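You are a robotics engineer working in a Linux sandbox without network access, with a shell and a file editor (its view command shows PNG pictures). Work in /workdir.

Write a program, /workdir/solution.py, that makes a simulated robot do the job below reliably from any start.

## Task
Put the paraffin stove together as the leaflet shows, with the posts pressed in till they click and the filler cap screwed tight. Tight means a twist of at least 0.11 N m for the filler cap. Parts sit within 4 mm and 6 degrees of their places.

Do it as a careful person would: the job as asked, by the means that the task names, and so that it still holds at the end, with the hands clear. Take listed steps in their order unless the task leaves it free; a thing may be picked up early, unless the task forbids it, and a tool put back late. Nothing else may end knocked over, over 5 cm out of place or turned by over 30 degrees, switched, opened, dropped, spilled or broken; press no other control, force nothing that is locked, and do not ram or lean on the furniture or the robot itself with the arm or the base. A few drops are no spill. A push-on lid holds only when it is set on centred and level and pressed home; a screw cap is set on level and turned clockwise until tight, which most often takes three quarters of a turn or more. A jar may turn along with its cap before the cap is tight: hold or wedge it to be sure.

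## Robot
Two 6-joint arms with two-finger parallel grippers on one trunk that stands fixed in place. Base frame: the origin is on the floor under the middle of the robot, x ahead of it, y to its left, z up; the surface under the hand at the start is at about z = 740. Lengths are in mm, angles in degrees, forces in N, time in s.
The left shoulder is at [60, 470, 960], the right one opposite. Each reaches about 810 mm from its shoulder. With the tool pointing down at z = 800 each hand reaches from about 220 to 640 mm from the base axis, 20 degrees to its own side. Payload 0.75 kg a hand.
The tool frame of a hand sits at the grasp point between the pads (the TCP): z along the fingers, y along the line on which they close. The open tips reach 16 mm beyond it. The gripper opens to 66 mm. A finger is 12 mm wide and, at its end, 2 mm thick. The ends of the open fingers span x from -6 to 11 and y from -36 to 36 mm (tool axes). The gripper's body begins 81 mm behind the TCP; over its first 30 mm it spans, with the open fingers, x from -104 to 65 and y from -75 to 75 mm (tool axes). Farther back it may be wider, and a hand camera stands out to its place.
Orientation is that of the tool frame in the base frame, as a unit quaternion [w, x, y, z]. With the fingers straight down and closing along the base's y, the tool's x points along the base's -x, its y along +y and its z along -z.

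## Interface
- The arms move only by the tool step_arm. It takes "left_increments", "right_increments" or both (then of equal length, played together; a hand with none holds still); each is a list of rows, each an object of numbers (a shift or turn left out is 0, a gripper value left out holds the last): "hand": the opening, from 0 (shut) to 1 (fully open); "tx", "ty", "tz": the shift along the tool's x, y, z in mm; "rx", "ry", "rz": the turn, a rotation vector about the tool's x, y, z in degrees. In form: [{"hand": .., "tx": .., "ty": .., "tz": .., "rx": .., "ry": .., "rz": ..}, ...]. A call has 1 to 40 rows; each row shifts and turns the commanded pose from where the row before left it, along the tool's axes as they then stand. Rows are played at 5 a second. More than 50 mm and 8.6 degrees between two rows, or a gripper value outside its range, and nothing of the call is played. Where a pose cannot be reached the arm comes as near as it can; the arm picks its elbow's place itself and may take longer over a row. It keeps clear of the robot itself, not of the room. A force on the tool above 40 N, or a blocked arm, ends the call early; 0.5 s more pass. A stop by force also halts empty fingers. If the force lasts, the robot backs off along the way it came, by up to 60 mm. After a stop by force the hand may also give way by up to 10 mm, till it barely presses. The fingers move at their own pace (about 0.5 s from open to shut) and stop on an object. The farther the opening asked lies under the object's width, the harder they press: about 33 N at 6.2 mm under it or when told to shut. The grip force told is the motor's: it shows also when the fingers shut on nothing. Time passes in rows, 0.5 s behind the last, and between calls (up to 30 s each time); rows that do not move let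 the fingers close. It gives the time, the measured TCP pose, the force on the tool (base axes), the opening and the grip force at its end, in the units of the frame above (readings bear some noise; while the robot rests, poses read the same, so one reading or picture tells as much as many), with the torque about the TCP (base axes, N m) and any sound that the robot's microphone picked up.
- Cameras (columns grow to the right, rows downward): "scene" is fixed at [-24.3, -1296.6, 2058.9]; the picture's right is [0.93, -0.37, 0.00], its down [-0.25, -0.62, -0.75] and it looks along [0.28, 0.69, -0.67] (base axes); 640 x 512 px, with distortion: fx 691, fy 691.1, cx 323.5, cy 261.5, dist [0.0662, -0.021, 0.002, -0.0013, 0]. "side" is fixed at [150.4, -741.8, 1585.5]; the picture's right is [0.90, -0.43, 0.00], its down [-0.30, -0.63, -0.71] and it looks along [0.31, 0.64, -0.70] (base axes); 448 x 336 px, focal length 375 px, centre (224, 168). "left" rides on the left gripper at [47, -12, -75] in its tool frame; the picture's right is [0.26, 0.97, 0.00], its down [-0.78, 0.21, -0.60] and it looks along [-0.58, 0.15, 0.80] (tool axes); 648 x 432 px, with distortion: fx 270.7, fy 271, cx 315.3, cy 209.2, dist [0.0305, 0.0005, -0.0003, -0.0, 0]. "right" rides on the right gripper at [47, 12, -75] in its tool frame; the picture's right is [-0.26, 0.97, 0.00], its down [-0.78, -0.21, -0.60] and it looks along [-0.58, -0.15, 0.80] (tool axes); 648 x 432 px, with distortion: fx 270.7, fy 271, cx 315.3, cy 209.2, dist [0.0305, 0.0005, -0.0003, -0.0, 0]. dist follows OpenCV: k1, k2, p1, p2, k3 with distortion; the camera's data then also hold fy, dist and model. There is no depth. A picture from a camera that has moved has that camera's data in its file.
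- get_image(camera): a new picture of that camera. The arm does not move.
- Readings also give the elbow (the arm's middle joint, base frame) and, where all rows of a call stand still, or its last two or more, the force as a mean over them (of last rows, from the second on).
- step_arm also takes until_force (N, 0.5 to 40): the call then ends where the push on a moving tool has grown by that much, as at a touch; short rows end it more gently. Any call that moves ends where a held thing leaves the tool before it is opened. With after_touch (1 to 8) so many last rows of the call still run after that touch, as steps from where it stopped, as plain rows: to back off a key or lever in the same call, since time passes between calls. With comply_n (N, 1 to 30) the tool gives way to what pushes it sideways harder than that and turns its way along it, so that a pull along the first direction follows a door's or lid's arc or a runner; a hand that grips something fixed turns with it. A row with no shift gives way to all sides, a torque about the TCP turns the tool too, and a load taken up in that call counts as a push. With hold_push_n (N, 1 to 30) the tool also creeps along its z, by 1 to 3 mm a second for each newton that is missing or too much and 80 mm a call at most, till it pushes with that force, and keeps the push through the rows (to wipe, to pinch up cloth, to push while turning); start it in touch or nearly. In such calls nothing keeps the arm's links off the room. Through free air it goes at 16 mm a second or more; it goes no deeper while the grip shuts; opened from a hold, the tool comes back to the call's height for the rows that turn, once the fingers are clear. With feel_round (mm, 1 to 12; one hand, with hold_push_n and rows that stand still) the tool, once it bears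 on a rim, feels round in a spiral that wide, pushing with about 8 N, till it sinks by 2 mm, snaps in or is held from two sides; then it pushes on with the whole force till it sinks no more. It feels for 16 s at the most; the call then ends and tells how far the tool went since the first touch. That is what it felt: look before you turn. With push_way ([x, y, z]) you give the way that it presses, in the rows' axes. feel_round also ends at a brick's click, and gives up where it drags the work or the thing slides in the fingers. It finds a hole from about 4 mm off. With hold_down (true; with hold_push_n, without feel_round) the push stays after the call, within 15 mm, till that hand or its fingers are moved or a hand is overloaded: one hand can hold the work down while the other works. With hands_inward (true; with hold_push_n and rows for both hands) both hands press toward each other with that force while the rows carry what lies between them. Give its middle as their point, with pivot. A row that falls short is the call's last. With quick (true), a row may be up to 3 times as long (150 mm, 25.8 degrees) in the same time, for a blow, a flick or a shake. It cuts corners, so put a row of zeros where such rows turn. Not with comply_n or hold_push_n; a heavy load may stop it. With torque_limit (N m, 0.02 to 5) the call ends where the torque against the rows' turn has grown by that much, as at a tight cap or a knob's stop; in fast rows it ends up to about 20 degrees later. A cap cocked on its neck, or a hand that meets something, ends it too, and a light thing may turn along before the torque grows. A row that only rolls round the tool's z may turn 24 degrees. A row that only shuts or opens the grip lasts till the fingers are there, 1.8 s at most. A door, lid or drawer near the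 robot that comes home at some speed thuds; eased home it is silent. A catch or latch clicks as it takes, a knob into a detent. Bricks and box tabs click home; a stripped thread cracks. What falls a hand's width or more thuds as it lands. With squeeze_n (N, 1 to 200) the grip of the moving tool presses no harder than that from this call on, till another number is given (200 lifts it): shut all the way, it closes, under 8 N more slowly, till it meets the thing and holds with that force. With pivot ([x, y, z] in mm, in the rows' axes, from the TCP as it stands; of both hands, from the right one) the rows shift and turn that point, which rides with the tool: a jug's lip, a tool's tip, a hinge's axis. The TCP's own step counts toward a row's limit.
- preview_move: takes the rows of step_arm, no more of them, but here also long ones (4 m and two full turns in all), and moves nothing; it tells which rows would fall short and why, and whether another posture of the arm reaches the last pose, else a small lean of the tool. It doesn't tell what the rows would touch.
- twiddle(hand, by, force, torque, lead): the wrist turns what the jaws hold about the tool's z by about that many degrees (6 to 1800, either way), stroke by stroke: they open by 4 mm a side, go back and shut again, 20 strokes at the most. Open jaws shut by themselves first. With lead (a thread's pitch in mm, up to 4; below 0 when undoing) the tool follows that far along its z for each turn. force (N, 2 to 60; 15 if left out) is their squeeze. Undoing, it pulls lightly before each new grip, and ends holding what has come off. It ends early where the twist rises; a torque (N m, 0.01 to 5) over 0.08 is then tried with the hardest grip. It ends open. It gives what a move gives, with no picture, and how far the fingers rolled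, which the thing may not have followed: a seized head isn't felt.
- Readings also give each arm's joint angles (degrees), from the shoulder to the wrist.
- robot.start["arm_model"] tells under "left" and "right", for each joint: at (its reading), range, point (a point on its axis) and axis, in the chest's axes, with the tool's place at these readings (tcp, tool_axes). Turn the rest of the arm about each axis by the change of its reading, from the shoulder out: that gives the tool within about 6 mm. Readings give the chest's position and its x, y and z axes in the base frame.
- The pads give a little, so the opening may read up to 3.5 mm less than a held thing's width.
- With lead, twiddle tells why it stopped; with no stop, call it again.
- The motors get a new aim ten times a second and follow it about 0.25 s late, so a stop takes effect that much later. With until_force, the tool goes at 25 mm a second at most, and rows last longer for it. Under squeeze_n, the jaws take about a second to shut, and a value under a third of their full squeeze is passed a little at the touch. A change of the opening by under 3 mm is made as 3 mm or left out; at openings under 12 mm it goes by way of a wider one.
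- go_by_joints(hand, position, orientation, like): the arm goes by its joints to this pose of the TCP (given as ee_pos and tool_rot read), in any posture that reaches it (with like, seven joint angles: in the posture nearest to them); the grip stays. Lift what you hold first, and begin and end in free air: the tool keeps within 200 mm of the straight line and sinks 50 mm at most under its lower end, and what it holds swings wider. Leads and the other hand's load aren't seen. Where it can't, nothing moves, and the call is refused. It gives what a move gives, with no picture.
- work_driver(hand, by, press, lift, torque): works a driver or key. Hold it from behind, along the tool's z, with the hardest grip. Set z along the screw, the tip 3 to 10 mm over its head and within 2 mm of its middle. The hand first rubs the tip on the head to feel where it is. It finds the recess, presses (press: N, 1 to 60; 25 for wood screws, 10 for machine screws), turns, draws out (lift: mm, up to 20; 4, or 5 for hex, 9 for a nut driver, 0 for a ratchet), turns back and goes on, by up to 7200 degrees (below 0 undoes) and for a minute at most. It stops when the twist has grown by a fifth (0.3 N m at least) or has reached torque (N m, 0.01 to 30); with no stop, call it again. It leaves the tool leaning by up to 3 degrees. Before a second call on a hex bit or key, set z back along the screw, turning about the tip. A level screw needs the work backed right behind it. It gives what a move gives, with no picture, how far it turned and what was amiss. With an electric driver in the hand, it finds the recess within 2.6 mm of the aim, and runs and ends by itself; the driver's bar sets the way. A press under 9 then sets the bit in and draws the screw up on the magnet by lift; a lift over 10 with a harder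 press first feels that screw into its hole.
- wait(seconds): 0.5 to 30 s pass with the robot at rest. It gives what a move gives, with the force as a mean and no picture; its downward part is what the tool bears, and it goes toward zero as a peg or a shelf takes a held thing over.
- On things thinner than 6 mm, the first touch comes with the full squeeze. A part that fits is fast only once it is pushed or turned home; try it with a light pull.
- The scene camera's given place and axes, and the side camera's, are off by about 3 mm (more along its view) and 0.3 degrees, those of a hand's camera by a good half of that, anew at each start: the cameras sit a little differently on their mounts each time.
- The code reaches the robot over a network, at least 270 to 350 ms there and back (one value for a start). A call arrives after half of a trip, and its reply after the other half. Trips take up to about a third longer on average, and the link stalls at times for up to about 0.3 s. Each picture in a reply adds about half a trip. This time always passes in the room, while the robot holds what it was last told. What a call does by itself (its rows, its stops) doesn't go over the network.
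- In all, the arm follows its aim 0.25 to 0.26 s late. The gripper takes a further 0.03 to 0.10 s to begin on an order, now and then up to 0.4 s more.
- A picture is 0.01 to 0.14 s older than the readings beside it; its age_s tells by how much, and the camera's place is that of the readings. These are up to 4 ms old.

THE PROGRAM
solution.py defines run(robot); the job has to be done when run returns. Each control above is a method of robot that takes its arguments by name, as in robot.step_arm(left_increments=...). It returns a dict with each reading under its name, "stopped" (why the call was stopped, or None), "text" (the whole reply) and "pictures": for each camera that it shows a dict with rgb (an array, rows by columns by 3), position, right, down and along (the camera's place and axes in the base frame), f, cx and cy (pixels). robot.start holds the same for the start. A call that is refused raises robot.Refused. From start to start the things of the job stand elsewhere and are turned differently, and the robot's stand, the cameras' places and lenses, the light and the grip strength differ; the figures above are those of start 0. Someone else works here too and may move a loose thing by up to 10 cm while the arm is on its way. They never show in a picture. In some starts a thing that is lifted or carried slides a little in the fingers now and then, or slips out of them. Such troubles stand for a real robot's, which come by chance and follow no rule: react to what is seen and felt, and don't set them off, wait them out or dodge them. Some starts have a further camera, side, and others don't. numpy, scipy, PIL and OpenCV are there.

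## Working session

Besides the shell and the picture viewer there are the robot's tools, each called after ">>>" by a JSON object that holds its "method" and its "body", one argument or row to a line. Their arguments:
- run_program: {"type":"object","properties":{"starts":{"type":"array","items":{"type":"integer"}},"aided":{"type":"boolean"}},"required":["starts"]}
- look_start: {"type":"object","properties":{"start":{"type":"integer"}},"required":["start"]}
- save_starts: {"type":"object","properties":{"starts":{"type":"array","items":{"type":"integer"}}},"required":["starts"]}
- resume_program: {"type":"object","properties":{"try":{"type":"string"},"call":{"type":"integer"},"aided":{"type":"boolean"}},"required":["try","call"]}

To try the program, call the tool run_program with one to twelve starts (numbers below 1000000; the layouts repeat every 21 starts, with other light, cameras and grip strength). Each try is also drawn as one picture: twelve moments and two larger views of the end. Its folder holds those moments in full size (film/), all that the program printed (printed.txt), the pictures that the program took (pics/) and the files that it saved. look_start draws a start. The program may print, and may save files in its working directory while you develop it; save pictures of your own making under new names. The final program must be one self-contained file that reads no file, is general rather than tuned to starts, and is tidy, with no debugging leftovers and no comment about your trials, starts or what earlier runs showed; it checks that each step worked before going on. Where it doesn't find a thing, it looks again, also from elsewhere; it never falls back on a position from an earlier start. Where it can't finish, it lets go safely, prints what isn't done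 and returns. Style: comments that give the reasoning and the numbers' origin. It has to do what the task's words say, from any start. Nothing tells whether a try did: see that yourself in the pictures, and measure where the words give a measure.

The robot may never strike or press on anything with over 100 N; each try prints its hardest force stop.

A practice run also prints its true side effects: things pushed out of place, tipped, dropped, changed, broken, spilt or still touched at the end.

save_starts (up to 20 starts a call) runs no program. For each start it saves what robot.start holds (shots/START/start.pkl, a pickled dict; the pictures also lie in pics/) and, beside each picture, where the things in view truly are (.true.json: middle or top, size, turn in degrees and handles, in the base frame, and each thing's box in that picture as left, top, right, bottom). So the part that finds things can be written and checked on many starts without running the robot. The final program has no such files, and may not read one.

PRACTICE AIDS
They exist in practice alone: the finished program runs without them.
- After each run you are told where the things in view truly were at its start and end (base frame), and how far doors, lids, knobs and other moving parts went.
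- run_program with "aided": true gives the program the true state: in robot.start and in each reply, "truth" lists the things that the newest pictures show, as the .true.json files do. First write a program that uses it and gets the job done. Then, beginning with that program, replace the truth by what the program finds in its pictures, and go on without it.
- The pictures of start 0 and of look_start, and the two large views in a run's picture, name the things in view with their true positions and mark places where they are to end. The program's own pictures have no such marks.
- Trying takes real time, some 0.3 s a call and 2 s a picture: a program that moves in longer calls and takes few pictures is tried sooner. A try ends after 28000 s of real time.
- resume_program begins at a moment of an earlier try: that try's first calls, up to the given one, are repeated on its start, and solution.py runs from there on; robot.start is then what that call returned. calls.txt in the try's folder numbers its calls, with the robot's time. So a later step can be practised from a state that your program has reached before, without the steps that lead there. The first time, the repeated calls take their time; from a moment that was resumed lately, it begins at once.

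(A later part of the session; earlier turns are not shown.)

```bash
cd /workdir; cat src/a_geo.py src/b_parts.py src/c_belief.py
```

```text
from typing import NamedTuple

import cv2
import numpy as np
from numpy.linalg import inv, norm
from scipy.spatial import cKDTree
from scipy.spatial.transform import Rotation


class Trouble(Exception):
    """A step did not work out."""


# ---------------------------------------------------------------- poses (4x4; mm, degrees)

def shift(x=0.0, y=0.0, z=0.0):
    pose = np.eye(4)
    pose[:3, 3] = x, y, z
    return pose


def turn(axis, angle):
    c, s = np.cos(np.radians(angle)), np.sin(np.radians(angle))
    i, j = {'x': (1, 2), 'y': (2, 0), 'z': (0, 1)}[axis]
    pose = np.eye(4)
    pose[i, i], pose[i, j], pose[j, i], pose[j, j] = c, -s, s, c
    return pose


def to_pose(six):
    """The pose of a shift and a rotation vector."""
    pose = shift(*six[:3])
    pose[:3, :3] = cv2.Rodrigues(np.radians(six[3:]))[0]
    return pose


def to_six(pose):
    return np.r_[pose[:3, 3], Rotation.from_matrix(pose[:3, :3]).as_rotvec(degrees=True)]


def apply(pose, points):
    return np.asarray(points, float) @ pose[:3, :3].T + pose[:3, 3]


def polar(radius, angle, z=0.0):
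    return np.array([radius * np.cos(np.radians(angle)), radius * np.sin(np.radians(angle)), z])


def bearing(vector):
    return np.degrees(np.arctan2(vector[1], vector[0]))


def wrap(angle, period=360.0):
    return (angle + period / 2) % period - period / 2


def tilt(pose):
    return np.degrees(np.arccos(np.clip(pose[2, 2], -1, 1)))


def pointing(place, heading, lean=0.0, roll=0.0):
    """A tool pose: fingers down, then leant so that their tips swing toward the heading."""
    return shift(*place) @ turn('z', heading) @ turn('y', 180 - lean) @ turn('z', roll)


# ---------------------------------------------------------------- shapes

TABLE, GREEN, BLACK, BRASS, RED, WHITE, WOOD, SHINY, RIM, MESH = range(10)


class Shape:
    """A body made of turned pieces (material, axis, profile of radius and height) and of
    upright boxes (material, pose of the middle, half sizes)."""

    def __init__(self, lathes=(), boxes=()):
        self.lathes, self.boxes = list(lathes), list(boxes)
        # Flat rings get a trace of slope, so that one formula serves for every cone.
        self.cones = np.array([(axis[0], axis[1], r0, z0, r1, z1 if z1 != z0 else z0 + 0.01, material)
                               for material, axis, profile in self.lathes
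                               for (r0, z0), (r1, z1) in zip(profile, profile[1:])]).reshape(-1, 7)
        self.rings = np.array(sorted({(axis[0], axis[1], r, z) for _, axis, profile in self.lathes
                                      for r, z in profile if r > 0})).reshape(-1, 4)
        corners = [apply(pose, np.multiply(half, (a, b, c))) for _, pose, half in self.boxes
                   for a in (-1, 1) for b in (-1, 1) for c in (-1, 1)]
        spans = np.array([(np.hypot(x, y) + r, z) for x, y, r, z in self.rings]
                         + [(np.hypot(x, y), z) for x, y, z in corners])
        self.radius, self.top = spans.max(0)
        self.middle = np.array([0, 0, (self.top + spans[:, 1].min()) / 2])
        self.bound = np.hypot(spans[:, 0], spans[:, 1] - self.middle[2]).max()

    def core(self):
        """A plainer shape to search for: a rack's block, or else what is round about the axis."""
        block = [piece for piece in self.boxes if piece[0] == WOOD]
        return Shape(boxes=block) if block else Shape(piece for piece in self.lathes if norm(piece[1][:2]) == 0)

    def points(self):
        """Points on the rims."""
        return np.array([polar(r, angle, z) + (x, y, 0) for x, y, r, z in self.rings
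                         for angle in np.linspace(0, 360, 4 + int(r / 4), endpoint=False)])

    def gap(self, points):
        """How far each point keeps from the body, taken as solid down to the ground."""
        x, y, r, z = self.rings.T
        beside = [np.hypot(points[:, :1] - x, points[:, 1:2] - y) - r]
        above = [points[:, 2:] - z]
        for _, pose, half in self.boxes:
            outside = np.abs(apply(inv(pose), points)) - half
            beside.append(outside[:, :2].max(1, keepdims=True))
            above.append(points[:, 2:] - pose[2, 3] - half[2])
        return np.maximum(np.hstack(beside), np.hstack(above)).min(1)

    def cast(self, eye, rays):
        """How far each unit ray from the eye goes till it meets the body, and what it meets."""
        depth, material = np.full(len(rays), np.inf), np.zeros(len(rays), int)
        near = norm(np.cross(rays, self.middle - eye), axis=1) < self.bound
        rays, hits, kinds = rays[near], [], []
        x, y, r0, z0, r1, z1, cone_material = self.cones.T
        slope = (r1 - r0) / (z1 - z0)
        ex, ey, er = eye[0] - x, eye[1] - y, r0 + slope * (eye[2] - z0)
        dx, dy, dz = rays.T[:, :, None]
        a = dx ** 2 + dy ** 2 - (slope * dz) ** 2
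        b = dx * ex + dy * ey - slope * dz * er
        with np.errstate(invalid='ignore', divide='ignore'):
            root = np.sqrt(b * b - a * (ex ** 2 + ey ** 2 - er ** 2))
            for t in ((-b - root) / a, (-b + root) / a):
                z = eye[2] + t * dz
                hits.append(np.where((t > 0) & ((z - z0) * (z - z1) <= 0), t, np.inf))
                kinds += list(cone_material)
            for box_material, pose, half in self.boxes:
                start, way = apply(inv(pose), eye), rays @ pose[:3, :3]
                t = np.stack([(half - start) / way, (np.negative(half) - start) / way])
                enter, leave = t.min(0).max(1), t.max(0).min(1)
                hits.append(np.where((enter > 0) & (enter < leave), enter, np.inf)[:, None])
                kinds.append(box_material)
        hits = np.hstack(hits)
        depth[near], material[near] = hits.min(1), np.array(kinds)[hits.argmin(1)]
        return depth, np.where(np.isfinite(depth), material, TABLE)

    def outline(self, eye, step):
        """Points, about a step apart, and their tangents on all lines that may show as edges."""
        points, tangents, lines = [], [], []
        for x, y, r, z in self.rings:
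            angle = np.linspace(0, 2 * np.pi, int(np.clip(2 * np.pi * r / step, 12, 110)), endpoint=False)
            c, s = np.cos(angle), np.sin(angle)
            points.append(np.c_[x + r * c, y + r * s, z + 0 * c])
            tangents.append(np.c_[-s, c, 0 * c])
        for x, y, r0, z0, r1, z1, _ in self.cones:
            toward = eye[:2] - (x, y)
            cosine = (r0 + (r1 - r0) / (z1 - z0) * (eye[2] - z0)) / max(norm(toward), 1e-6)
            if abs(cosine) < 1 and abs(z1 - z0) > 3:
                for side in (-1, 1):
                    angle = bearing(toward) + side * np.degrees(np.arccos(cosine))
                    lines.append((polar(r0, angle, z0) + (x, y, 0), polar(r1, angle, z1) + (x, y, 0)))
        for _, pose, half in self.boxes:
            for axis in range(3):
                for a, b in ((1, 1), (1, -1), (-1, 1), (-1, -1)):
                    lines.append([apply(pose, np.roll((end, a, b), axis) * half) for end in (-1, 1)])
        for start, end in lines:
            length = norm(end - start)
            count = max(1, int(length / step))
            points.append(start + (np.arange(count)[:, None] + 0.5) / count * (end - start))
            tangents.append(np.tile((end - start) / length, (count, 1)))
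        return np.vstack(points), np.vstack(tangents)
# The parts, measured in hand-camera pictures. Each has its origin under its middle; the tank's x
# points away from the filler neck, at the far socket.
AXIS = (0, 0)
TUBES = [polar(38, 22.5 + 45 * k, 101) for k in range(8)]
SOCKETS = [polar(98, 120 * k, 73) for k in range(3)]
NECK = polar(95.3, 180, 70)
DECK = 92.0


def sleeve_shape(outer):
    """Perforated sheet between two beads."""
    wall = outer - 1.2
    return Shape([(MESH, AXIS, [(outer - 2, 80), (outer - 2, 0), (outer, 0), (outer, 2), (wall, 3), (wall, 77), (outer, 78), (outer, 80)]),
                  (RIM, AXIS, [(outer, 80), (outer - 2, 80)])])


def mouth_pieces(top, rim, outer, inner, foot):
    return [(SHINY, top, [(outer, foot), (outer, top[2])]), (rim, top, [(outer, top[2]), (inner, top[2])]),
            (BLACK, top, [(inner, top[2]), (0, top[2] - 1)])]


def wick_pieces(axis=AXIS, foot=0.0):
    return [(SHINY, axis, [(0, foot), (4, foot), (4, foot + 80)]),
            (WHITE, axis, [(4, foot + 80), (4, foot + 114), (0, foot + 114)])]


def post_pieces(axis=AXIS, foot=0.0):
    return [(SHINY, axis, [(0, foot), (5, foot), (5, foot + 122), (3.3, foot + 122), (3.3, foot + 133), (0, foot + 136)])]


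TANK = Shape(
    [(GREEN, AXIS, [(119.5, 0), (119.5, 44), (116.7, 50.3), (112.7, 54.7), (50, 56), (50, 88.5)]),
     (BLACK, AXIS, [(50, 88.5), (70.6, 88.5), (70.6, 98.5), (68.7, 99.4), (67.3, 96), (67.3, DECK), (27, DECK),
                    (22.2, 101.4), (0, 101.4)])]
    + mouth_pieces(NECK, BRASS, 13.1, 10.5, 55)
    + [piece for tube in TUBES for piece in mouth_pieces(tube, BRASS, 6.55, 0, DECK)[:2]]
    + [piece for socket in SOCKETS for piece in mouth_pieces(socket, RIM, 9, 5.3, 55)])
CAP = Shape([(RED, AXIS, [(0, 0), (16.4, 0), (16.4, 17), (0, 17)])])
WICK = Shape(wick_pieces())
POST = Shape(post_pieces())
NARROW, WIDE = sleeve_shape(29), sleeve_shape(48)
JACKET = Shape([(GREEN, AXIS, [(64, 0), (66, 0), (66, 80), (64, 80), (64, 0)])])
SPREADER = Shape([(BLACK, AXIS, [(0, 0), (25, 0), (25, 6), (30.5, 6), (30.5, 9.5), (7, 9.5)]),
                  (SHINY, AXIS, [(7, 9.5), (7, 24)]), (BRASS, AXIS, [(7, 24), (0, 24)])])
PLATE = Shape([(GREEN, AXIS, [(68.5, 3), (68.5, 0), (111, 0), (116.6, 17), (115, 17), (110, 3), (68.5, 3)])]
              + [(SHINY, polar(98, 120 * k), [(4, 3.1), (0, 3.1)]) for k in range(3)])
SUPPORT = Shape([(BLACK, AXIS, [(83.5, 0), (91.7, 0), (91.7, 8), (83.5, 8), (83.5, 0)])],
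                [(BLACK, turn('z', 45 + 90 * k) @ shift(r, 0, z), half) for k in range(4)
                 for r, z, half in ((62, 25, (29, 3, 7)), (87.5, 13, (4.5, 5, 5)))])
WICK_RACK, POST_RACK = (36.5, 72, 20.5), (30, 46, 19)
WICK_HOLES = [np.array([x, y, 6.0]) for x in (-18, 18) for y in (-51, -17, 17, 51)]
POST_HOLES = [np.array([0, y, 6.0]) for y in (-32, 0, 32)]


def rack_shape(half, pieces, holes):
    return Shape([piece for hole in holes for piece in pieces(hole, hole[2])], [(WOOD, shift(z=half[2]), half)])
# ---------------------------------------------------------------- what is known, and how well

class Belief:
    """One Gaussian over the errors of both arms and the poses of all things."""

    def __init__(self):
        self.x, self.cov = np.zeros(0), np.zeros((0, 0))

    def add(self, sigmas):
        index = len(self.x) + np.arange(len(sigmas))
        self.x, self.cov = np.r_[self.x, np.zeros(len(sigmas))], np.pad(self.cov, (0, len(sigmas)))
        self.fade(index, sigmas)
        return index

    def fade(self, index, sigmas, keep=0.0):
        """Forget these entries, wholly or all but a share, in favour of zero with that spread."""
        self.x[index] *= keep
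        self.cov[index] *= keep
        self.cov[:, index] *= keep
        self.loosen(index, np.multiply(sigmas, np.sqrt(1 - keep ** 2)))

    def loosen(self, index, sigmas):
        self.cov[index, index] += np.square(sigmas)

    def linearise(self, pose_of, index):
        """A pose that depends on these entries, its derivatives, and its covariance."""
        pose = pose_of(self.x)
        back, slopes = inv(pose), np.zeros((6, len(self.x)))
        for i in index:
            x = self.x.copy()
            x[i] += 1e-3
            step = back @ pose_of(x)
            slopes[:, i] = np.r_[step[:3, 3], np.degrees([step[2, 1], step[0, 2], step[1, 0]])] * 1e3
        return pose, slopes, slopes @ self.cov @ slopes.T

    def learn(self, slopes, prior, change, information):
        """Take in that a linearised pose was found changed by so much."""
        gain = self.cov @ slopes.T @ inv(prior)
        self.x += gain @ change
        self.cov -= gain @ (prior - inv(inv(prior) + information)) @ gain.T
        self.cov = (self.cov + self.cov.T) / 2


class Thing:
    """A body at parent * frame * (small unknown pose) * local; the parent is a thing or an arm."""

    def __init__(self, belief, name, shape=None, period=0):
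        self.belief, self.name, self.shape, self.period = belief, name, shape, period
        self.index = belief.add(np.zeros(6))
        self.parent = self.frame = self.local = None
        self.lost = True

    def put(self, parent, frame, sigmas, local=np.eye(4)):
        self.parent, self.frame, self.local, self.lost = parent, frame, local, False
        self.belief.fade(self.index, sigmas)

    def is_known(self):
        return not self.lost and (not isinstance(self.parent, Thing) or self.parent.is_known())

    def relative(self, x=None):
        return self.frame @ to_pose((self.belief.x if x is None else x)[self.index]) @ self.local

    def pose(self, x=None):
        return self.parent.pose(x) @ self.relative(x) if self.parent else self.relative(x)

    def depends(self):
        return set(self.index) | (self.parent.depends() if self.parent else set())


class Seat(NamedTuple):
    """A place for a part, which rides with the thing that it is on."""
    parent: Thing
    frame: np.ndarray

    def pose(self):
        return self.parent.pose() @ self.frame
```

```bash
cd /workdir; cat src/d_arm.py src/e_vision.py
```

```text
# ---------------------------------------------------------------- the arms

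# Upper arm, forearm and hand, from robot.start["arm_model"]. Joint vectors here are: azimuth, upper
# arm from the vertical, elbow, forearm roll, wrist pitch, wrist roll.
LINKS = np.array([305.85, 300.0, 199.7])
OPEN = 66.0
# The joint readings are off by some degrees, the links and the shoulder by some millimetres.
ARM_SIGMAS = np.r_[[2.0] * 3, [3.0] * 3, [2.0] * 3, [1.5] * 3]
MOUNT_SIGMAS = np.r_[[1.5] * 3, [0.3] * 3]
# What these leave unexplained; it changes as the arm moves on.
SLACK_SIGMAS = np.r_[[0.7] * 3, [0.15] * 3]
# Degrees that each joint gives for a N m, measured by pressing.
COMPLIANCE = np.array([0, 0.17, 0.155, 1.5, 0.4, 1.5])


def joint_frames(q, links=LINKS):
    """The frames at shoulder, elbow, wrist and tool, from the shoulder's place."""
    shoulder = turn('z', q[0]) @ turn('y', q[1])
    elbow = shoulder @ shift(z=links[0]) @ turn('y', q[2])
    wrist = elbow @ shift(z=links[1]) @ turn('z', q[3]) @ turn('y', q[4])
    return shoulder, elbow, wrist, wrist @ turn('z', q[5]) @ shift(z=links[2])


def joints_for(tool, links=LINKS):
    upper, fore, hand = links
    wrist = apply(tool, (0, 0, -hand))
    span = min(norm(wrist), upper + fore - 1e-3)
    slant = np.degrees(np.arctan2(norm(wrist[:2]), wrist[2]))
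    first = slant - np.degrees(np.arccos((upper ** 2 + span ** 2 - fore ** 2) / (2 * upper * span)))
    second = slant + np.degrees(np.arccos((fore ** 2 + span ** 2 - upper ** 2) / (2 * fore * span)))
    rest = (turn('z', bearing(wrist)) @ turn('y', second)).T @ tool
    return np.r_[bearing(wrist), first, second - first, Rotation.from_matrix(rest[:3, :3]).as_euler('ZYZ', degrees=True)]


def lattice(low, high, step):
    axes = [np.linspace(a, b, 2 + int((b - a) / step)) for a, b in zip(low, high)]
    return np.stack(np.meshgrid(*axes), -1).reshape(-1, 3)


def finger_points(opening):
    """Measured in pictures: a finger widens from 12 to 48 mm and thickens from 3 to 24 mm."""
    x, y, z = lattice((-1, 0, -55), (1, 1, 16.5), 7).T
    x, y, z = np.r_[x, 0 * x], np.r_[y, y], np.r_[z, z]
    half = np.c_[x * np.interp(z, (-55, 16.5), (24, 6)), opening / 2 + y * np.interp(z, (-55, -10, 16.5), (24, 12.5, 3)), z]
    return np.vstack([half, half * (1, -1, 1)])


def body_points(side):
    """The fingers' rail, the camera, the motor and the wrist."""
    return np.vstack([lattice((-24, -75, -100), (24, 75, -70), 16),
                      lattice((36, -12.7 * side - 13, -95), (65, -12.7 * side + 13, -66), 11),
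                      lattice((-104, -28, -135), (-30, 28, -95), 20), lattice((-32, -32, -240), (32, 32, -100), 33)])


def camera_mount(side):
    """The hand camera's pose in the tool frame: it looks at a point 10 mm behind the TCP."""
    place = np.array([47.3, -12.7 * side, -75.0])
    along = ((0, 0, -10) - place) / norm((0, 0, -10) - place)
    right = np.array([along[1], -along[0], 0]) / norm(along[:2])
    mount = shift(*place)
    mount[:3, :3] = np.c_[right, np.cross(along, right), along]
    return mount


class Arm:
    """Moves one hand to true poses, by making up for the reading's errors and the joints' friction."""

    def __init__(self, robot, belief, name):
        self.robot, self.belief, self.name = robot, belief, name
        self.side = 1 if name == 'left' else -1
        self.base = shift(*np.add(robot.start['chest position'], (60, 470 * self.side, 0)))
        self.mount, self.body = camera_mount(self.side), body_points(self.side)
        self.held, self.least_opening, self.pair, self.tree = None, 0.0, (), (None, None)
        self.errors, self.mount_errors = belief.add(ARM_SIGMAS), belief.add(MOUNT_SIGMAS)
        self.slack = belief.add(SLACK_SIGMAS)
        self.reading_bias, self.pictures = np.zeros(6), 0
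        self.drag, self.way = np.zeros((2, 6)), np.zeros(6)
        self.q, self.heard = None, ''
        self.read(robot.start)
        self.command, self.anchored = self.q, False

    # -- where it is

    def read(self, reply):
        w, x, y, z = reply[self.name + '_tool_rot']
        self.reading = shift(*reply[self.name + '_ee_pos'])
        self.reading[:3, :3] = Rotation.from_quat([x, y, z, w]).as_matrix()
        self.opening, self.posture = reply[self.name + '_opening'], reply[self.name + '_joint angles']
        self.heard += str(reply.get('heard') or '') + ' '
        self.force = np.array(reply[self.name + '_ft_force'])
        self.torque = np.array(reply[self.name + '_wrist_torque'])
        q = joints_for(inv(self.base) @ self.reading @ to_pose(self.reading_bias))
        if self.q is not None:
            # Some 60 degrees of joint motion make the slack a new one.
            self.belief.fade(self.slack, SLACK_SIGMAS, np.exp(-norm(q - self.q) / 60))
        self.q = q

    def read_camera(self, camera):
        """A picture's camera pose is the finer reading; the other one is trimmed to agree with it."""
        tool = camera @ inv(self.mount)
        self.pictures += 1
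        self.reading_bias += (to_six(inv(self.reading) @ tool) - self.reading_bias) / min(self.pictures, 15)
        self.q = joints_for(inv(self.base) @ tool)

    def pose(self, x=None, q=None):
        x = self.belief.x if x is None else x
        errors = x[self.errors]
        tool = joint_frames((self.q if q is None else q) + errors[:6], LINKS + errors[6:9])[-1]
        return self.base @ shift(*errors[9:]) @ tool @ to_pose(x[self.slack])

    def has_clicked(self):
        """Whether a push fit has snapped home, and not popped out since."""
        return max(self.heard.rfind('snap'), self.heard.rfind('click')) > self.heard.rfind('pop')

    def depends(self):
        return set(self.errors) | set(self.slack)

    def solve(self, pose):
        """The joint readings at which the tool truly has this pose."""
        errors = self.belief.x[self.errors]
        tool = inv(self.base @ shift(*errors[9:])) @ pose @ inv(to_pose(self.belief.x[self.slack]))
        return joints_for(tool, LINKS + errors[6:9]) - errors[:6]

    def can_reach(self, pose, bend=22):
        """The elbow has to stay bent and the wrist too, or friction cannot be made up for."""
        q = self.solve(pose)
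        return q[1] < 76 and q[2] > bend and abs(q[3]) < 100 and 10 < q[4] < 120 and abs(q[5]) < 160

    def outside(self):
        """A search tree of points on the hand and along the forearm."""
        if self.tree[0] is not self.q:
            _, elbow, wrist, _ = (self.base @ frame for frame in joint_frames(self.q))
            forearm = apply(elbow, lattice((-35, -35, 0), (35, 35, LINKS[1]), 40))
            hand = apply(self.pose(), np.vstack([self.body, finger_points(self.opening)]))
            self.tree = self.q, cKDTree(np.vstack([forearm, hand]))
        return self.tree[1]

    def heading(self, place):
        return bearing(np.subtract(place[:2], self.base[:2, 3]))

    # -- moving

    def lag(self, q, way):
        """How far the joints rest from their command after moving this way (-1, 0 or 1 each): sag
        and friction, both growing with the levers (m) of the arm's weight; fitted to free moves."""
        shoulder, elbow, wrist, tool = joint_frames(q)
        at_elbow, at_wrist, at_tool = (frame[:3, 3] @ polar(1e-3, q[0]) for frame in (elbow, wrist, tool))
        hand = np.cross(tool[:3, 3] - wrist[:3, 3], (0, 0, -1e-3))
        upper = 0.35 * at_elbow + 0.5 * at_wrist + 0.15 * at_tool
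        sag = np.array([0, 0.05 + 3.36 * upper, 1.57 * (0.7 * at_wrist + 0.3 * at_tool - at_elbow),
                        4.6 * hand @ elbow[:3, 2], 1.1 * hand @ wrist[:3, 1], 0])
        friction = np.array([0.11, 0.47 + 1.78 * upper, 0.4, 0.12, 0.2, 0.19])
        return sag - way * friction + self.drag[0] + way * self.drag[1]

    def call(self, control, **arguments):
        try:
            reply = control(**arguments)
        except self.robot.Refused as refusal:
            self.anchored = False
            raise Trouble(f'a move of the {self.name} arm was refused: {refusal}')
        self.read(reply)
        if reply['stopped'] or (self.held and self.opening < self.least_opening):
            # Both arms now hold where they are, by commands that can only be guessed.
            for arm in self.pair:
                arm.read(reply)
                arm.command, arm.way, arm.anchored = arm.q - arm.lag(arm.q, 0), np.zeros(6), False
            raise Trouble(reply['stopped'] or f'the {self.held.name} slipped out')

    def jump(self, pose):
        """Go by the joints. As this command is absolute, the rows after it start from a known pose."""
        q = self.solve(pose)
        command = q - self.lag(q, 0)
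        aim = self.base @ joint_frames(command)[-1]
        x, y, z, w = Rotation.from_matrix(aim[:3, :3]).as_quat()
        self.command, self.way, self.anchored = command, np.zeros(6), True
        self.call(self.robot.go_by_joints, hand=self.name, position=list(aim[:3, 3]), orientation=[w, x, y, z], like=self.posture)

    def send(self, commands, widths=(), **options):
        """Play commanded joint vectors, one a row, with the openings (mm) of the first rows."""
        rows, before = [], joint_frames(self.command)[-1]
        for q, width in zip(commands, list(widths) + [None] * len(commands)):
            after = joint_frames(q)[-1]
            step = to_six(inv(before) @ after)
            count = int(np.ceil(max(norm(step[:3]) / 48, norm(step[3:]) / 8.4, 1e-9)))
            stations = [before @ to_pose(step * k / count) for k in range(count + 1)]
            for a, b in zip(stations, stations[1:]):
                rows.append(dict(zip(('tx', 'ty', 'tz', 'rx', 'ry', 'rz'), map(float, to_six(inv(a) @ b)))))
                if width is not None:
                    rows[-1]['hand'] = float(np.clip(width / OPEN, 0, 1))
            before = after
        for first in range(0, len(rows), 40):
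            self.call(self.robot.step_arm, **{self.name + '_increments': rows[first:first + 40]}, **options)
        self.command = commands[-1]

    def follow(self, path, width=None):
        """Lead the joints along a path. Each command runs ahead by the friction; the last one takes
        that lead back, since a joint creeps on as long as it is left under tension."""
        commands, before, way = [], self.q, np.zeros(6)
        pace = np.clip(np.abs(np.subtract(path, self.q)).max(0) / 0.05, 0, 1)
        for q in path:
            way = np.where(np.abs(q - before) > 1e-4, np.sign(q - before) * pace, way)
            commands.append(q - self.lag(q, way))
            before = q
        commands += [commands[-1]] * 2 + [path[-1] - self.lag(path[-1], 0)]
        self.way = np.zeros(6)
        self.send(commands, [width])
        miss = np.clip(self.q - path[-1], -0.8, 0.8)
        self.drag += 0.15 * miss, 0.08 * miss * way

    def route(self, poses, speed):
        """Joint vectors through these poses at up to so many mm a row, in arcs about the shoulder,
        easing in at the start and out at the end."""
        def unroll(pose):
            heading = self.heading(pose[:3, 3])
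            return heading, turn('z', -heading) @ inv(self.base) @ pose

        stops = [unroll(pose) for pose in [self.pose()] + list(poses)]
        legs = [(b[0] - a[0], to_six(inv(a[1]) @ b[1])) for a, b in zip(stops, stops[1:])]
        # A degree counts as 10 mm at the shoulder and as 5 mm at the tool.
        marks = np.cumsum([0] + [max(np.hypot(10 * swing, norm(step[:3])), 5 * norm(step[3:]), 1e-6) for swing, step in legs])
        count = int(np.ceil(1.5 * marks[-1] / speed))
        share = np.arange(1, count + 1) / count
        path = []
        for mark in marks[-1] * share ** 2 * (3 - 2 * share):
            leg = min(np.searchsorted(marks, mark), len(legs)) - 1
            part = (mark - marks[leg]) / (marks[leg + 1] - marks[leg])
            (heading, start), (swing, step) = stops[leg], legs[leg]
            path.append(self.solve(self.base @ turn('z', heading + part * swing) @ start @ to_pose(part * step)))
        return path

    def move(self, *poses, speed=36, width=None):
        self.follow(self.route(poses, speed), width)

    def settle(self, pose, within):
        """If the last move missed its pose, aim again, past it by a share of the misses."""
        aim = pose
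        for _ in range(3):
            miss = self.pose()[:3, 3] - pose[:3, 3]
            log('miss', miss, self.q - self.solve(aim), self.drag[:, 1:3].ravel())
            if norm(miss) < within:
                return
            aim = shift(*-miss / 2) @ aim
            self.move(aim)

    def sideways(self, point, aside):
        """The change of azimuth and wrist that moves a point of the hand or its load aside."""
        pose = self.pose()
        wrist = apply(pose, (0, 0, -LINKS[2]))
        frame = shift(*wrist) @ turn('z', self.heading(wrist))
        out, across = np.dot(aside, frame[:2, :2])
        change = self.solve(frame @ turn('y', -np.degrees(out / (wrist[2] - point[2]))) @ inv(frame) @ pose) - self.q
        change[0] += np.degrees(across / norm(point[:2] - self.base[:2, 3]))
        return change

    def sink(self, down, sideways=0):
        """Carry the command on downward by so much. Joints that keep their direction keep their
        friction and follow closely. So shoulder and elbow only sink, and any way aside is left to
        the azimuth and the wrist, which turn back easily."""
        rate = self.solve(shift(z=-1) @ self.pose()) - self.q
        change = down * rate + sideways
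        way = np.where(np.abs(change) > (0.025, 9, 9, 0.08, 0.08, 0.1), np.sign(change), self.way)
        way[1:3] = np.clip(rate[1:3] / 0.015, -1, 1)
        start = self.command + self.lag(self.q, self.way) - self.lag(self.q, way)
        self.way, rows = way, 2 + int(down / 5)
        self.send([start + change * k / rows for k in range(1, rows + 1)])

    def press(self, force, point, sideways=0):
        """Bear harder by so many newtons on a point. To sink on would tip the hand over, so each joint
        is given just the lead that makes its share of a plumb force."""
        local = apply(inv(self.pose()), point)
        levers = [(apply(self.pose(q=self.q + step), local)[2] - point[2]) / np.radians(1000) for step in np.eye(6)]
        change = -force * np.multiply(levers, COMPLIANCE) + sideways
        self.send([self.command + change / 2, self.command + change])

    def relax(self, width=None):
        """Take all tension out of the joints, and only then move the fingers."""
        self.way = np.zeros(6)
        self.send([self.q - self.lag(self.q, 0)] * 2, [None, width])

    def grip(self, width, **options):
        self.send([self.command], [width], **options)
# ---------------------------------------------------------------- seeing

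# Each material's looks, taken from pictures of it: mean and spread of log brightness, of log
# red/green and of log green/blue, all against the table in the same picture.
LOOKS = {
    TABLE: ((-0.15, 0, 0), (0.28, 0.03, 0.04)),
< truncated lines 288-299 >
..., (-3, 3, 16.5),
                   (-30, 0, -55), (24, 0, -55), (24, 34, -55), (-30, 34, -55)])
CARRIER = np.array([(x, y, z) for x in (-30, 24) for y in (14, 52) for z in (-36, -70)])
BODY = np.array([(x, y, z) for x in (-104, 75) for y in (-75, 75) for z in (-55, -200)])


def sample(image, pixels):
    pixels = np.asarray(pixels, np.float32)
    return cv2.remap(image, pixels.reshape(len(pixels), -1, 2), None, cv2.INTER_LINEAR,
                     borderMode=cv2.BORDER_REPLICATE).reshape(pixels.shape[:-1] + image.shape[2:])


def camera_pose(picture):
    pose = shift(*picture['position'])
    pose[:3, :3] = Rotation.from_matrix(np.c_[picture['right'], picture['down'], picture['along']]).as_matrix()
    return pose


class View:
    """A hand camera's picture, with what is needed to compare shapes with it."""

    def __init__(self, picture, arm, other):
        self.arm, self.q = arm, arm.q
        self.focal = np.array([picture['f'], picture.get('fy', picture['f'])])
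        self.centre = np.array([picture['cx'], picture['cy']])
        self.distortion = np.array(picture.get('dist', np.zeros(5)), float)
        self.image = cv2.GaussianBlur(picture['rgb'].astype(np.float32), (0, 0), 0.5)
        self.free = np.zeros(self.image.shape[:2], np.float32)
        self.free[2:-2, 2:-2] = 1
        for hand in (arm, other):
            for side in (-1, 1):
                for corners in (FINGER, CARRIER):
                    self.hide(hand.pose(), (corners + (0, hand.opening / 2, 0)) * (1, side, 1))
        self.hide(other.pose(), BODY)
        self.free = cv2.erode(self.free, np.ones((5, 5)))

        red, green, blue = cv2.split(np.log(self.image + 10))
        light = (red + green + blue) / 3
        self.colour = np.dstack([light, red - green, green - blue])
        # The tan table is the yardstick for exposure and colour cast.
        tan = (np.abs(red - green - 0.15) < 0.15) & (np.abs(green - blue - 0.27) < 0.17) & (light > 4.4) & (self.free > 0)
        table = np.median(self.colour[tan], axis=0) if tan.sum() > 500 else (5.1, 0.15, 0.27)
        self.colour -= np.float32(table)
        self.maps = {}

    def hide(self, pose, corners):
        """Blank out a convex body."""
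        corners = apply(inv(self.pose()) @ pose, corners)
        points = (corners[:, None, None] + (corners[:, None] - corners[:, None, None])
                  * np.linspace(0, 1, 12)[:, None]).reshape(-1, 3)
        points = points[points[:, 2] > 0.35 * norm(points, axis=1)]
        if len(points):
            cv2.fillConvexPoly(self.free, cv2.convexHull(np.int32(self.project(points).round())), 0)

    def pose(self, x=None):
        x = self.arm.belief.x if x is None else x
        return self.arm.pose(x, self.q) @ self.arm.mount @ to_pose(x[self.arm.mount_errors])

    def project(self, points):
        flat = points[..., :2] / np.maximum(points[..., 2:], 1)
        x, y = flat[..., 0], flat[..., 1]
        k1, k2, p1, p2, k3 = self.distortion
        r = np.minimum(x * x + y * y, 3)
        grow = 1 + r * (k1 + r * (k2 + r * k3))
        return np.stack([x * grow + 2 * p1 * x * y + p2 * (r + 2 * x * x),
                         y * grow + 2 * p2 * x * y + p1 * (r + 2 * y * y)], -1) * self.focal + self.centre

    def likeness(self, material):
        """For each pixel, from 0 to 1, how well it could show this material."""
        if material not in self.maps:
            mean, spread = np.float32(LOOKS[material])
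            off = np.square((self.colour - mean) / spread).sum(2)
            self.maps[material] = 1 / (1 + np.square(off / 7))
        return self.maps[material]

    def distinct(self, material):
        """Where this material shows and the table does not. Perforated steel mirrors the table, and
        is told from it by its holes: brightness that changes in every direction."""
        if material not in (MESH, RIM):
            return self.likeness(material) * (1 - self.likeness(TABLE)) * self.free
        down, right = np.gradient(self.colour[..., 0])
        a, b, c = (cv2.GaussianBlur(part, (0, 0), 2.5) for part in (right * right, down * down, right * down))
        grain = np.sqrt(np.maximum((a + b) / 2 - np.hypot((a - b) / 2, c), 0))
        return np.clip((grain - 0.01) / 0.02, 0, 1) * self.likeness(MESH) * self.free


class Edges:
    """The edge points that a shape shows at a pose in the camera's frame, among other things."""

    def __init__(self, view, shape, pose, others=(), step=3.0, masked=True):
        eye = inv(pose)[:3, 3]
        points, tangents = shape.outline(eye, step * norm(eye - shape.middle) / view.focal[0])
        seen = apply(pose, points)
        pixels = view.project(seen)
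        keep = ((sample(view.free, pixels) > 0.99) | (not masked)) & (seen[:, 2] > 20)
        self.share = keep.mean()
        points, seen, pixels, tangents = points[keep], seen[keep], pixels[keep], tangents[keep] @ pose[:3, :3].T
        distance = norm(seen, axis=1)
        across = np.cross(seen, tangents)
        across /= norm(across, axis=1)[:, None] + 1e-9
        # One ray a little to either side tells what the edge parts, and whether it is hidden.
        rays = np.vstack([seen / distance[:, None] + side * 0.6 / view.focal[0] * across for side in (-1, 1)])
        depth, material = shape.cast(eye, rays @ pose[:3, :3])
        own = np.isfinite(depth)
        for other, other_pose in others:
            other_depth, other_material = other.cast(inv(other_pose)[:3, 3], rays @ other_pose[:3, :3])
            nearer = other_depth < depth
            depth[nearer], material[nearer], own[nearer] = other_depth[nearer], other_material[nearer], False
        behind = np.minimum(depth.reshape(2, -1) - distance, 99)
        material, own = material.reshape(2, -1), own.reshape(2, -1)
        # A ray that grazes a round side enters it well before the outline's own point.
        graze = np.where(behind.max(0) > 4, 2 + np.sqrt(shape.radius * distance / view.focal[0] * 1.5), 3)
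        keep = ((behind.min(0) > -graze) & ((np.abs(behind) < graze) & own).any(0)
                & ((material[0] != material[1]) | (behind.max(0) > 6)))
        along = view.project(seen + 0.1 * tangents) - pixels
        normals = np.c_[-along[:, 1], along[:, 0]] / (norm(along, axis=1)[:, None] + 1e-9)
        normals *= np.sign(((view.project(seen + across) - pixels) * normals).sum(1))[:, None]
        # The nearer side comes first, and normals point away from it.
        flip = np.where(material[0] != material[1], np.where(np.abs(behind[0] - behind[1]) > 4, behind[1] < behind[0],
                                                             material[1] < material[0]), behind[1] < behind[0])
        self.points, self.pixels = points[keep], pixels[keep]
        self.normals = np.where(flip[:, None], -normals, normals)[keep]
        self.material = np.where(flip, material[::-1], material)[:, keep]
        self.own = np.where(flip, own[::-1], own)[:, keep]

    def slopes(self, view, pose):
        """How many pixels each point moves along its normal for a small change of the pose."""
        moved = [view.project(apply(pose @ to_pose(1e-2 * unit), self.points)) for unit in np.eye(6)]
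        return (((np.array(moved) - self.pixels) * self.normals).sum(2) * 1e2).T

    def candidates(self, view, reach):
        """The six likeliest edges along each normal: how far off they lie, and their worth (0 to 1)."""
        steps = np.arange(-reach - 2, reach + 2.1, 0.5)
        line = self.pixels[:, None] + steps[:, None] * self.normals[:, None]
        beside = 1.2 * self.normals[:, None, ::-1] * (1, -1)
        colour = sum(sample(view.image, line + k * beside) for k in (-1, 0, 1)) / 3
        jump = norm(colour[:, 5:-1] - colour[:, 1:-5], axis=2)
        before, here, after = jump[:, :-2], jump[:, 1:-1], jump[:, 2:]
        contrast = here / (colour[:, 4:-4].mean(2) + 40)
        worth = contrast ** 2 / (contrast ** 2 + 0.12 ** 2) * (here > before) * (here >= after)
        for side, part in enumerate((slice(1, -7), slice(7, -1))):
            for material in np.unique(self.material[side]):
                rows = self.material[side] == material
                like = sample(view.likeness(material), line[rows, part])
                # What lies behind a body is less certain than the body itself.
                worth[rows] *= np.where(self.own[side, rows, None], 0.1 + 0.9 * like, 0.5 + 0.5 * like)
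        worth *= sample(view.free, line[:, 4:-4]) > 0.5
        offsets = steps[4:-4] + 0.25 * np.clip((before - after) / np.minimum(before - 2 * here + after, -1e-6), -1, 1)
        best = np.argsort(-worth * (1 - 0.3 * np.abs(offsets) / reach), axis=1)[:, :6]
        return np.take_along_axis(offsets, best, 1), np.take_along_axis(worth, best, 1)


def match(view, shape, pose, prior, others, guess=None):
    """Fit a shape's edges to the picture, near a pose with this covariance. Gives a score from 0 to 1,
    the change of the pose and the information that the edges hold on it."""
    random = np.random.default_rng(0)
    change = np.zeros(6) if guess is None else guess
    stiffness, score, information = inv(prior), 0.0, np.zeros((6, 6))
    for again in range(4):
        now = pose @ to_pose(change)
        edges = Edges(view, shape, now, others)
        if len(edges.points) < 12:
            return 0.0, change, np.zeros((6, 6))
        # Steps are taken in the frame of the pose as it now stands; this turns them into changes.
        into = np.array([to_six(to_pose(change) @ to_pose(1e-2 * unit)) - change for unit in np.eye(6)]).T * 1e2
        slopes = edges.slopes(view, now) @ inv(into)
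        # Search widely by drawing poses, but no farther than the edges' slopes hold (about 7 pixels).
        cov = inv(stiffness + slopes.T @ slopes / len(slopes) / (7.0, 3.0, 1.5, 1.5)[again] ** 2)
        spread = np.sqrt(np.einsum('ij,jk,ik->i', slopes, cov, slopes))
        offsets, worth = edges.candidates(view, int(np.clip(3 * np.percentile(spread, 90), 4, 24)))
        step, few = np.zeros(6), slice(None, None, 1 + len(slopes) // 250)
        while True:
            width = np.sqrt(np.trace(slopes @ cov @ slopes.T) / len(slopes))
            if width < 0.7:
                break
            draws = np.vstack([step, step + random.standard_normal((500, 6)) @ np.linalg.cholesky(cov).T])
            miss = np.float32(draws @ slopes[few].T)[:, :, None] - np.float32(offsets[few])
            fit = (np.float32(worth[few]) / (1 + np.square(miss / np.float32(0.6 + 0.4 * width)))).max(2).mean(1)
            merit = 100 * fit - 0.5 * (((change + draws) @ stiffness) * (change + draws)).sum(1)
            best = draws[np.argsort(-merit)[:20]]
            step, cov = best[:5].mean(0), 0.5 * np.cov(best.T) + 0.2 * cov
        # Least squares on the nearest edges. Blur makes each kind of edge lie a little off; that
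        # offset is fitted along and left out again.
        kinds = np.unique(edges.material[0] * 16 + edges.material[1], return_inverse=True)[1]
        full = np.c_[slopes, np.eye(kinds.max() + 1)[kinds]]
        step = np.r_[step, np.zeros(kinds.max() + 1)]
        held = np.eye(len(step)) / 0.35 ** 2
        held[:6, :6] = stiffness
        for width in (1.2, 0.9, 0.7, 0.6, 0.6):
            miss = offsets - (full @ step)[:, None]
            weights = worth / (1 + (miss / width) ** 2) ** 2
            pick = np.arange(len(full)), weights.argmax(1)
            # Neighbouring points err alike, so that many count for no more than 100 of 0.5 pixels each.
            weight = weights[pick] * min(1, 100 / len(full)) / 0.5 ** 2
            normal = full.T * weight @ full + held
            step += np.linalg.solve(normal, full.T @ (weight * miss[pick]) - held @ (step + np.pad(change, (0, len(step) - 6))))
        change = change + step[:6]
        # In a busy patch edges are met anywhere, so what is met 3 pixels aside is taken off.
        on, before, behind = ((worth / (1 + (offsets - (full @ step)[:, None] + aside) ** 2)).max(1).mean() for aside in (0, -3, 3))
        score = on - (before + behind) / 2
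        information = inv(inv(normal)[:6, :6]) - stiffness
        if np.sqrt(np.mean((slopes @ step[:6]) ** 2)) < 0.8:
            break
    return score, change, information


def best_turn(view, shape, pose, angles):
    """The pose turned about its own axis to where the most edges meet."""
    def merit(angle):
        edges = Edges(view, shape, pose @ turn('z', angle))
        if not len(edges.points):
            return 0
        offsets, worth = edges.candidates(view, 3)
        return ((worth / (1 + (offsets / 1.5) ** 2)).max(1) - 0.2).sum()

    return pose @ turn('z', max(angles, key=merit))


def search(view, shape, floor, reach):
    """Likely poses of a shape that stands on a plane (in the camera's frame), within reach of its
    origin, best first. This goes by colour alone: the body's just inside its edges, not so outside."""
    maps = np.zeros((len(LOOKS),) + view.free.shape, np.float32)
    for material in {piece[0] for piece in shape.lathes + shape.boxes} - {SHINY}:
        maps[material] = cv2.GaussianBlur(view.distinct(material), (0, 0), 1.5)
    anything = maps.max(0) > 0.5
    height, width = view.free.shape
    cell = 70.0
    fine = np.linspace(-0.45, 0.45, 10) * cell
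    moves = np.array([(a, b, 0) for a in fine for b in fine])
    cells = np.arange(-round(reach / cell), round(reach / cell) + 1) * cell
    found = []
    for x, y in ((x, y) for x in cells for y in cells if np.hypot(x, y) < reach + cell / 2):
        here = floor @ shift(x, y)
        middle = apply(here, shape.middle)
        size = view.focal[0] * (shape.bound + cell / 2) / max(middle[2], 1)
        (left, top), (right, bottom) = np.int32([view.project(middle) - size, view.project(middle) + size]).clip(0)
        if middle[2] < 60 or norm(middle) > 600 or anything[top:bottom, left:right].sum() < 60:
            continue
        for yaw in range(0, 180, 12) if shape.boxes else (0,):
            pose = here @ turn('z', yaw)
            edges = Edges(view, shape, pose, step=9, masked=False)
            telling = (edges.material[0] != edges.material[1]) & (edges.material[0] != SHINY) & (edges.material[1] != MESH)
            if telling.sum() < 6:
                continue
            pixels = view.project(apply(pose, edges.points[telling]) + (moves @ floor[:3, :3].T)[:, None])
            like = []
            for side in (-2.5, 5):
                u, v = np.int32(pixels + side * edges.normals[telling] + 0.5).transpose(2, 0, 1)
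                u, v = u.clip(0, width - 1), v.clip(0, height - 1)
                like.append(maps[edges.material[0, telling], v, u])
            shown = view.free[v, u]
            merit = ((like[0] - like[1]) * shown).sum(1) / (shown.sum(1) + 0.3 * telling.sum() + 1)
            found.append((merit.max(), here @ shift(*moves[merit.argmax()]) @ turn('z', yaw)))
    return sorted(found, key=lambda entry: -entry[0])
```

```bash
cd /workdir; cat src/f_bench.py
```

```text
# ---------------------------------------------------------------- the bench: looking and getting about

TABLE_HEIGHT = 740.0
STANDING = np.array([10, 10, 0.3, 0.1, 0.1, 10])
# True matches score 0.25 to 0.6, false ones mostly under 0.1.
SEEN, FOUND = 0.16, 0.2


class Bench:
    """Both arms and all things, with the means to find things and to keep clear of them."""

    def __init__(self, robot):
        self.robot, self.belief = robot, Belief()
        self.left, self.right = (Arm(robot, self.belief, name) for name in ('left', 'right'))
        self.left.pair = self.right.pair = self.left, self.right
        self.table = Thing(self.belief, 'table')
        self.table.put(None, shift(z=TABLE_HEIGHT), (0, 0, 2, 0.1, 0.1, 0))
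        self.things = []
        self.tank = self.new('tank', TANK, 360)

    def new(self, name, shape, period=0):
        self.things.append(Thing(self.belief, name, shape, period))
        return self.things[-1]

    def known(self, but=()):
        return [thing for thing in self.things if thing.is_known() and thing not in but]

    def other(self, arm):
        return self.right if arm is self.left else self.left

    def photo(self, arm):
        picture = self.robot.get_image(camera=arm.name)['pictures'][arm.name]
        arm.read_camera(camera_pose(picture))
        return View(picture, arm, self.other(arm))

    def compare(self, view, thing, guess=None):
        """Match a thing near where it is believed to be: the score, and what Belief.learn takes."""
        index = view.arm.depends() | set(view.arm.mount_errors) | thing.depends()
        pose, slopes, prior = self.belief.linearise(lambda x: inv(view.pose(x)) @ thing.pose(x), index)
        prior = prior + np.diag([0.1, 0.1, 0.1, 0.03, 0.03, 0.03]) ** 2
        others = [(other.shape, inv(view.pose()) @ other.pose()) for other in self.known([thing])]
        score, change, information = match(view, thing.shape, pose, prior, others,
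                                           None if guess is None else to_six(inv(pose) @ guess))
        return score, (slopes, prior, change, information)

    def track(self, view, thing, guess=None):
        """Learn from a picture, if it shows the thing within 4.5 sigmas of the belief."""
        score, (slopes, prior, change, information) = self.compare(view, thing, guess)
        if score < SEEN or change @ inv(prior) @ change > 4.5 ** 2:
            return False
        self.belief.learn(slopes, prior, change, information)
        return True

    def sight(self, views, thing, nudge):
        """Whether a thing shows where it is believed to be, or else within a nudge (sigmas) of there."""
        for share in (0.15, 1):
            self.belief.loosen(thing.index, np.multiply(nudge, share))
            if any([self.track(view, thing) for view in views]):
                return True
        return False

    def is_vacant(self, thing, pose):
        """Whether a find at this pose leaves room for all that is known."""
        inner = thing.shape.radius * (0.4 if thing.shape.boxes else 0.9)
        ring = apply(pose, [polar(radius, angle) for radius in (0, inner / 2, inner) for angle in range(0, 360, 45)])
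        return all(other.shape.gap(apply(inv(other.pose()), ring)).min() > 0 for other in self.known([thing]))

    def spot(self, view, thing, around, reach, spread=1.0):
        """Search the table round a place. Gives the score and the pose (camera frame) of the best find."""
        floor = inv(view.pose()) @ self.table.pose() @ shift(around[0], around[1])
        core = thing.shape.core()
        others = [(other.shape, inv(view.pose()) @ other.pose()) for other in self.known([thing])]
        prior = np.diag([8, 8, 1.5 * spread, 0.4 * spread, 0.4 * spread, 8]) ** 2
        best = 0.0, None
        finds = [pose for merit, pose in search(view, core, floor, reach) if merit > 0.15 and self.is_vacant(thing, view.pose() @ pose)]
        for pose in finds[:4]:
            score, change, _ = match(view, core, pose, prior, others)
            # A corner alone fits anywhere, so what is mostly out of sight counts for less.
            score *= min(1, 0.3 + Edges(view, core, pose).share)
            if score > best[0]:
                best = score, pose @ to_pose(change)
        return best

    def stand(self, view, thing, pose, spread=1.0):
        """Believe that a thing stands on the table about where it was spotted."""
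        if thing.period and thing.parent:
            # Of its like turns, a thing that was pushed aside has the one nearest to its last.
            last = bearing((inv(view.pose() @ pose) @ thing.pose())[:, 0])
            pose = best_turn(view, thing.shape, pose, last + np.arange(-60, 60, 2.5))
        elif thing.period:
            pose = best_turn(view, thing.shape, pose, np.arange(0, thing.period, 2.5))
        on_table = inv(self.table.pose()) @ view.pose() @ pose
        thing.put(self.table, shift(*on_table[:2, 3]) @ turn('z', bearing(on_table[:, 0])), STANDING * (spread, spread, 1, 1, 1, 1))
        thing.lost = not self.track(view, thing, guess=pose)
        return not thing.lost

    # -- calibration

    def viewpoint(self, arm, target, heading, lean, distance, roll=0.0, row=14.0):
        """A tool pose whose camera has the target so far ahead, so many degrees in from the tool's z:
        between and before the fingers."""
        pose = pointing((0, 0, 0), heading, lean, roll)
        ray = np.array([-np.sin(np.radians(row)), 0.07 * arm.side, np.cos(np.radians(row))])
        return shift(*(target - apply(pose, arm.mount[:3, 3] + distance * ray / norm(ray)))) @ pose

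    def sight_tank(self, view):
        """While an arm's errors are still large, the tank is searched for round where it should show."""
        score, pose = self.spot(view, self.tank, self.tank.pose()[:2, 3], 120, spread=8)
        if score < FOUND:
            return None
        believed = inv(pose) @ inv(view.pose()) @ self.tank.pose()
        pose = pose @ turn('z', bearing(believed[:, 0]))
        return pose if self.track(view, self.tank, guess=pose) else None

    def refit(self, sightings):
        """The first fits were linearised far from the truth, so they are done again from here."""
        self.tank.put(self.table, self.tank.relative(), STANDING)
        self.belief.fade(self.table.index, (0, 0, 2, 0.1, 0.1, 0))
        for arm in (self.left, self.right):
            offsets = self.belief.x[arm.errors[:6]]
            self.belief.fade(arm.errors, ARM_SIGMAS)
            self.belief.fade(arm.mount_errors, MOUNT_SIGMAS)
            self.belief.x[arm.errors[:6]] = offsets
        for view, pose in sightings:
            self.belief.fade(view.arm.slack, SLACK_SIGMAS)
            self.track(view, self.tank, guess=pose)
        for arm in (self.left, self.right):
            self.belief.fade(arm.slack, SLACK_SIGMAS)

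    def home(self, arm):
        place = (330, 340 * arm.side, 1040)
        return pointing(place, arm.heading(place), 15)

    def calibrate(self):
        """Learn each arm's errors from views of the tank in many postures, high ones first."""
        for arm in sorted((self.left, self.right), key=lambda arm: abs(arm.reading[1, 3])):
            arm.jump(self.home(arm))
        sightings = []
        for arm in (self.left, self.right):
            for place in ((480, 0), (480, 200 * arm.side), (330, 100 * arm.side), (620, 100 * arm.side)):
                if not self.tank.lost:
                    break
                arm.move(self.viewpoint(arm, np.r_[place, TABLE_HEIGHT + 90], arm.heading(place), 20, 320, row=20))
                view = self.photo(arm)
                score, pose = self.spot(view, self.tank, place, 350, spread=8)
                if score > FOUND and self.stand(view, self.tank, pose, spread=6):
                    sightings.append((view, inv(view.pose()) @ self.tank.pose()))
                else:
                    self.tank.parent = None
            if self.tank.lost:
                raise Trouble('the tank was not found')
            for swing, lean, roll, distance in ((5, 25, 0, 310), (20, 12, 40, 280), (-20, 12, -40, 280), (-22, 42, 30, 240),
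                                                (22, 42, -30, 240), (0, 48, 0, 210), (0, 25, 0, 210)):
                target = apply(self.tank.pose(), (0, 0, DECK))
                poses = (self.viewpoint(arm, target, arm.heading(target) + swing, lean + more, distance, roll, 18) for more in range(0, 25, 4))
                pose = next(filter(arm.can_reach, poses), None)
                if pose is not None:
                    arm.move(pose)
                    view = self.photo(arm)
                    pose = self.sight_tank(view)
                    sightings += [] if pose is None else [(view, pose)]
            arm.move(self.home(arm))
            if sum(view.arm is arm for view, _ in sightings) < 3:
                raise Trouble(f'the {arm.name} camera did not see the tank often enough')
        self.refit(sightings)
```

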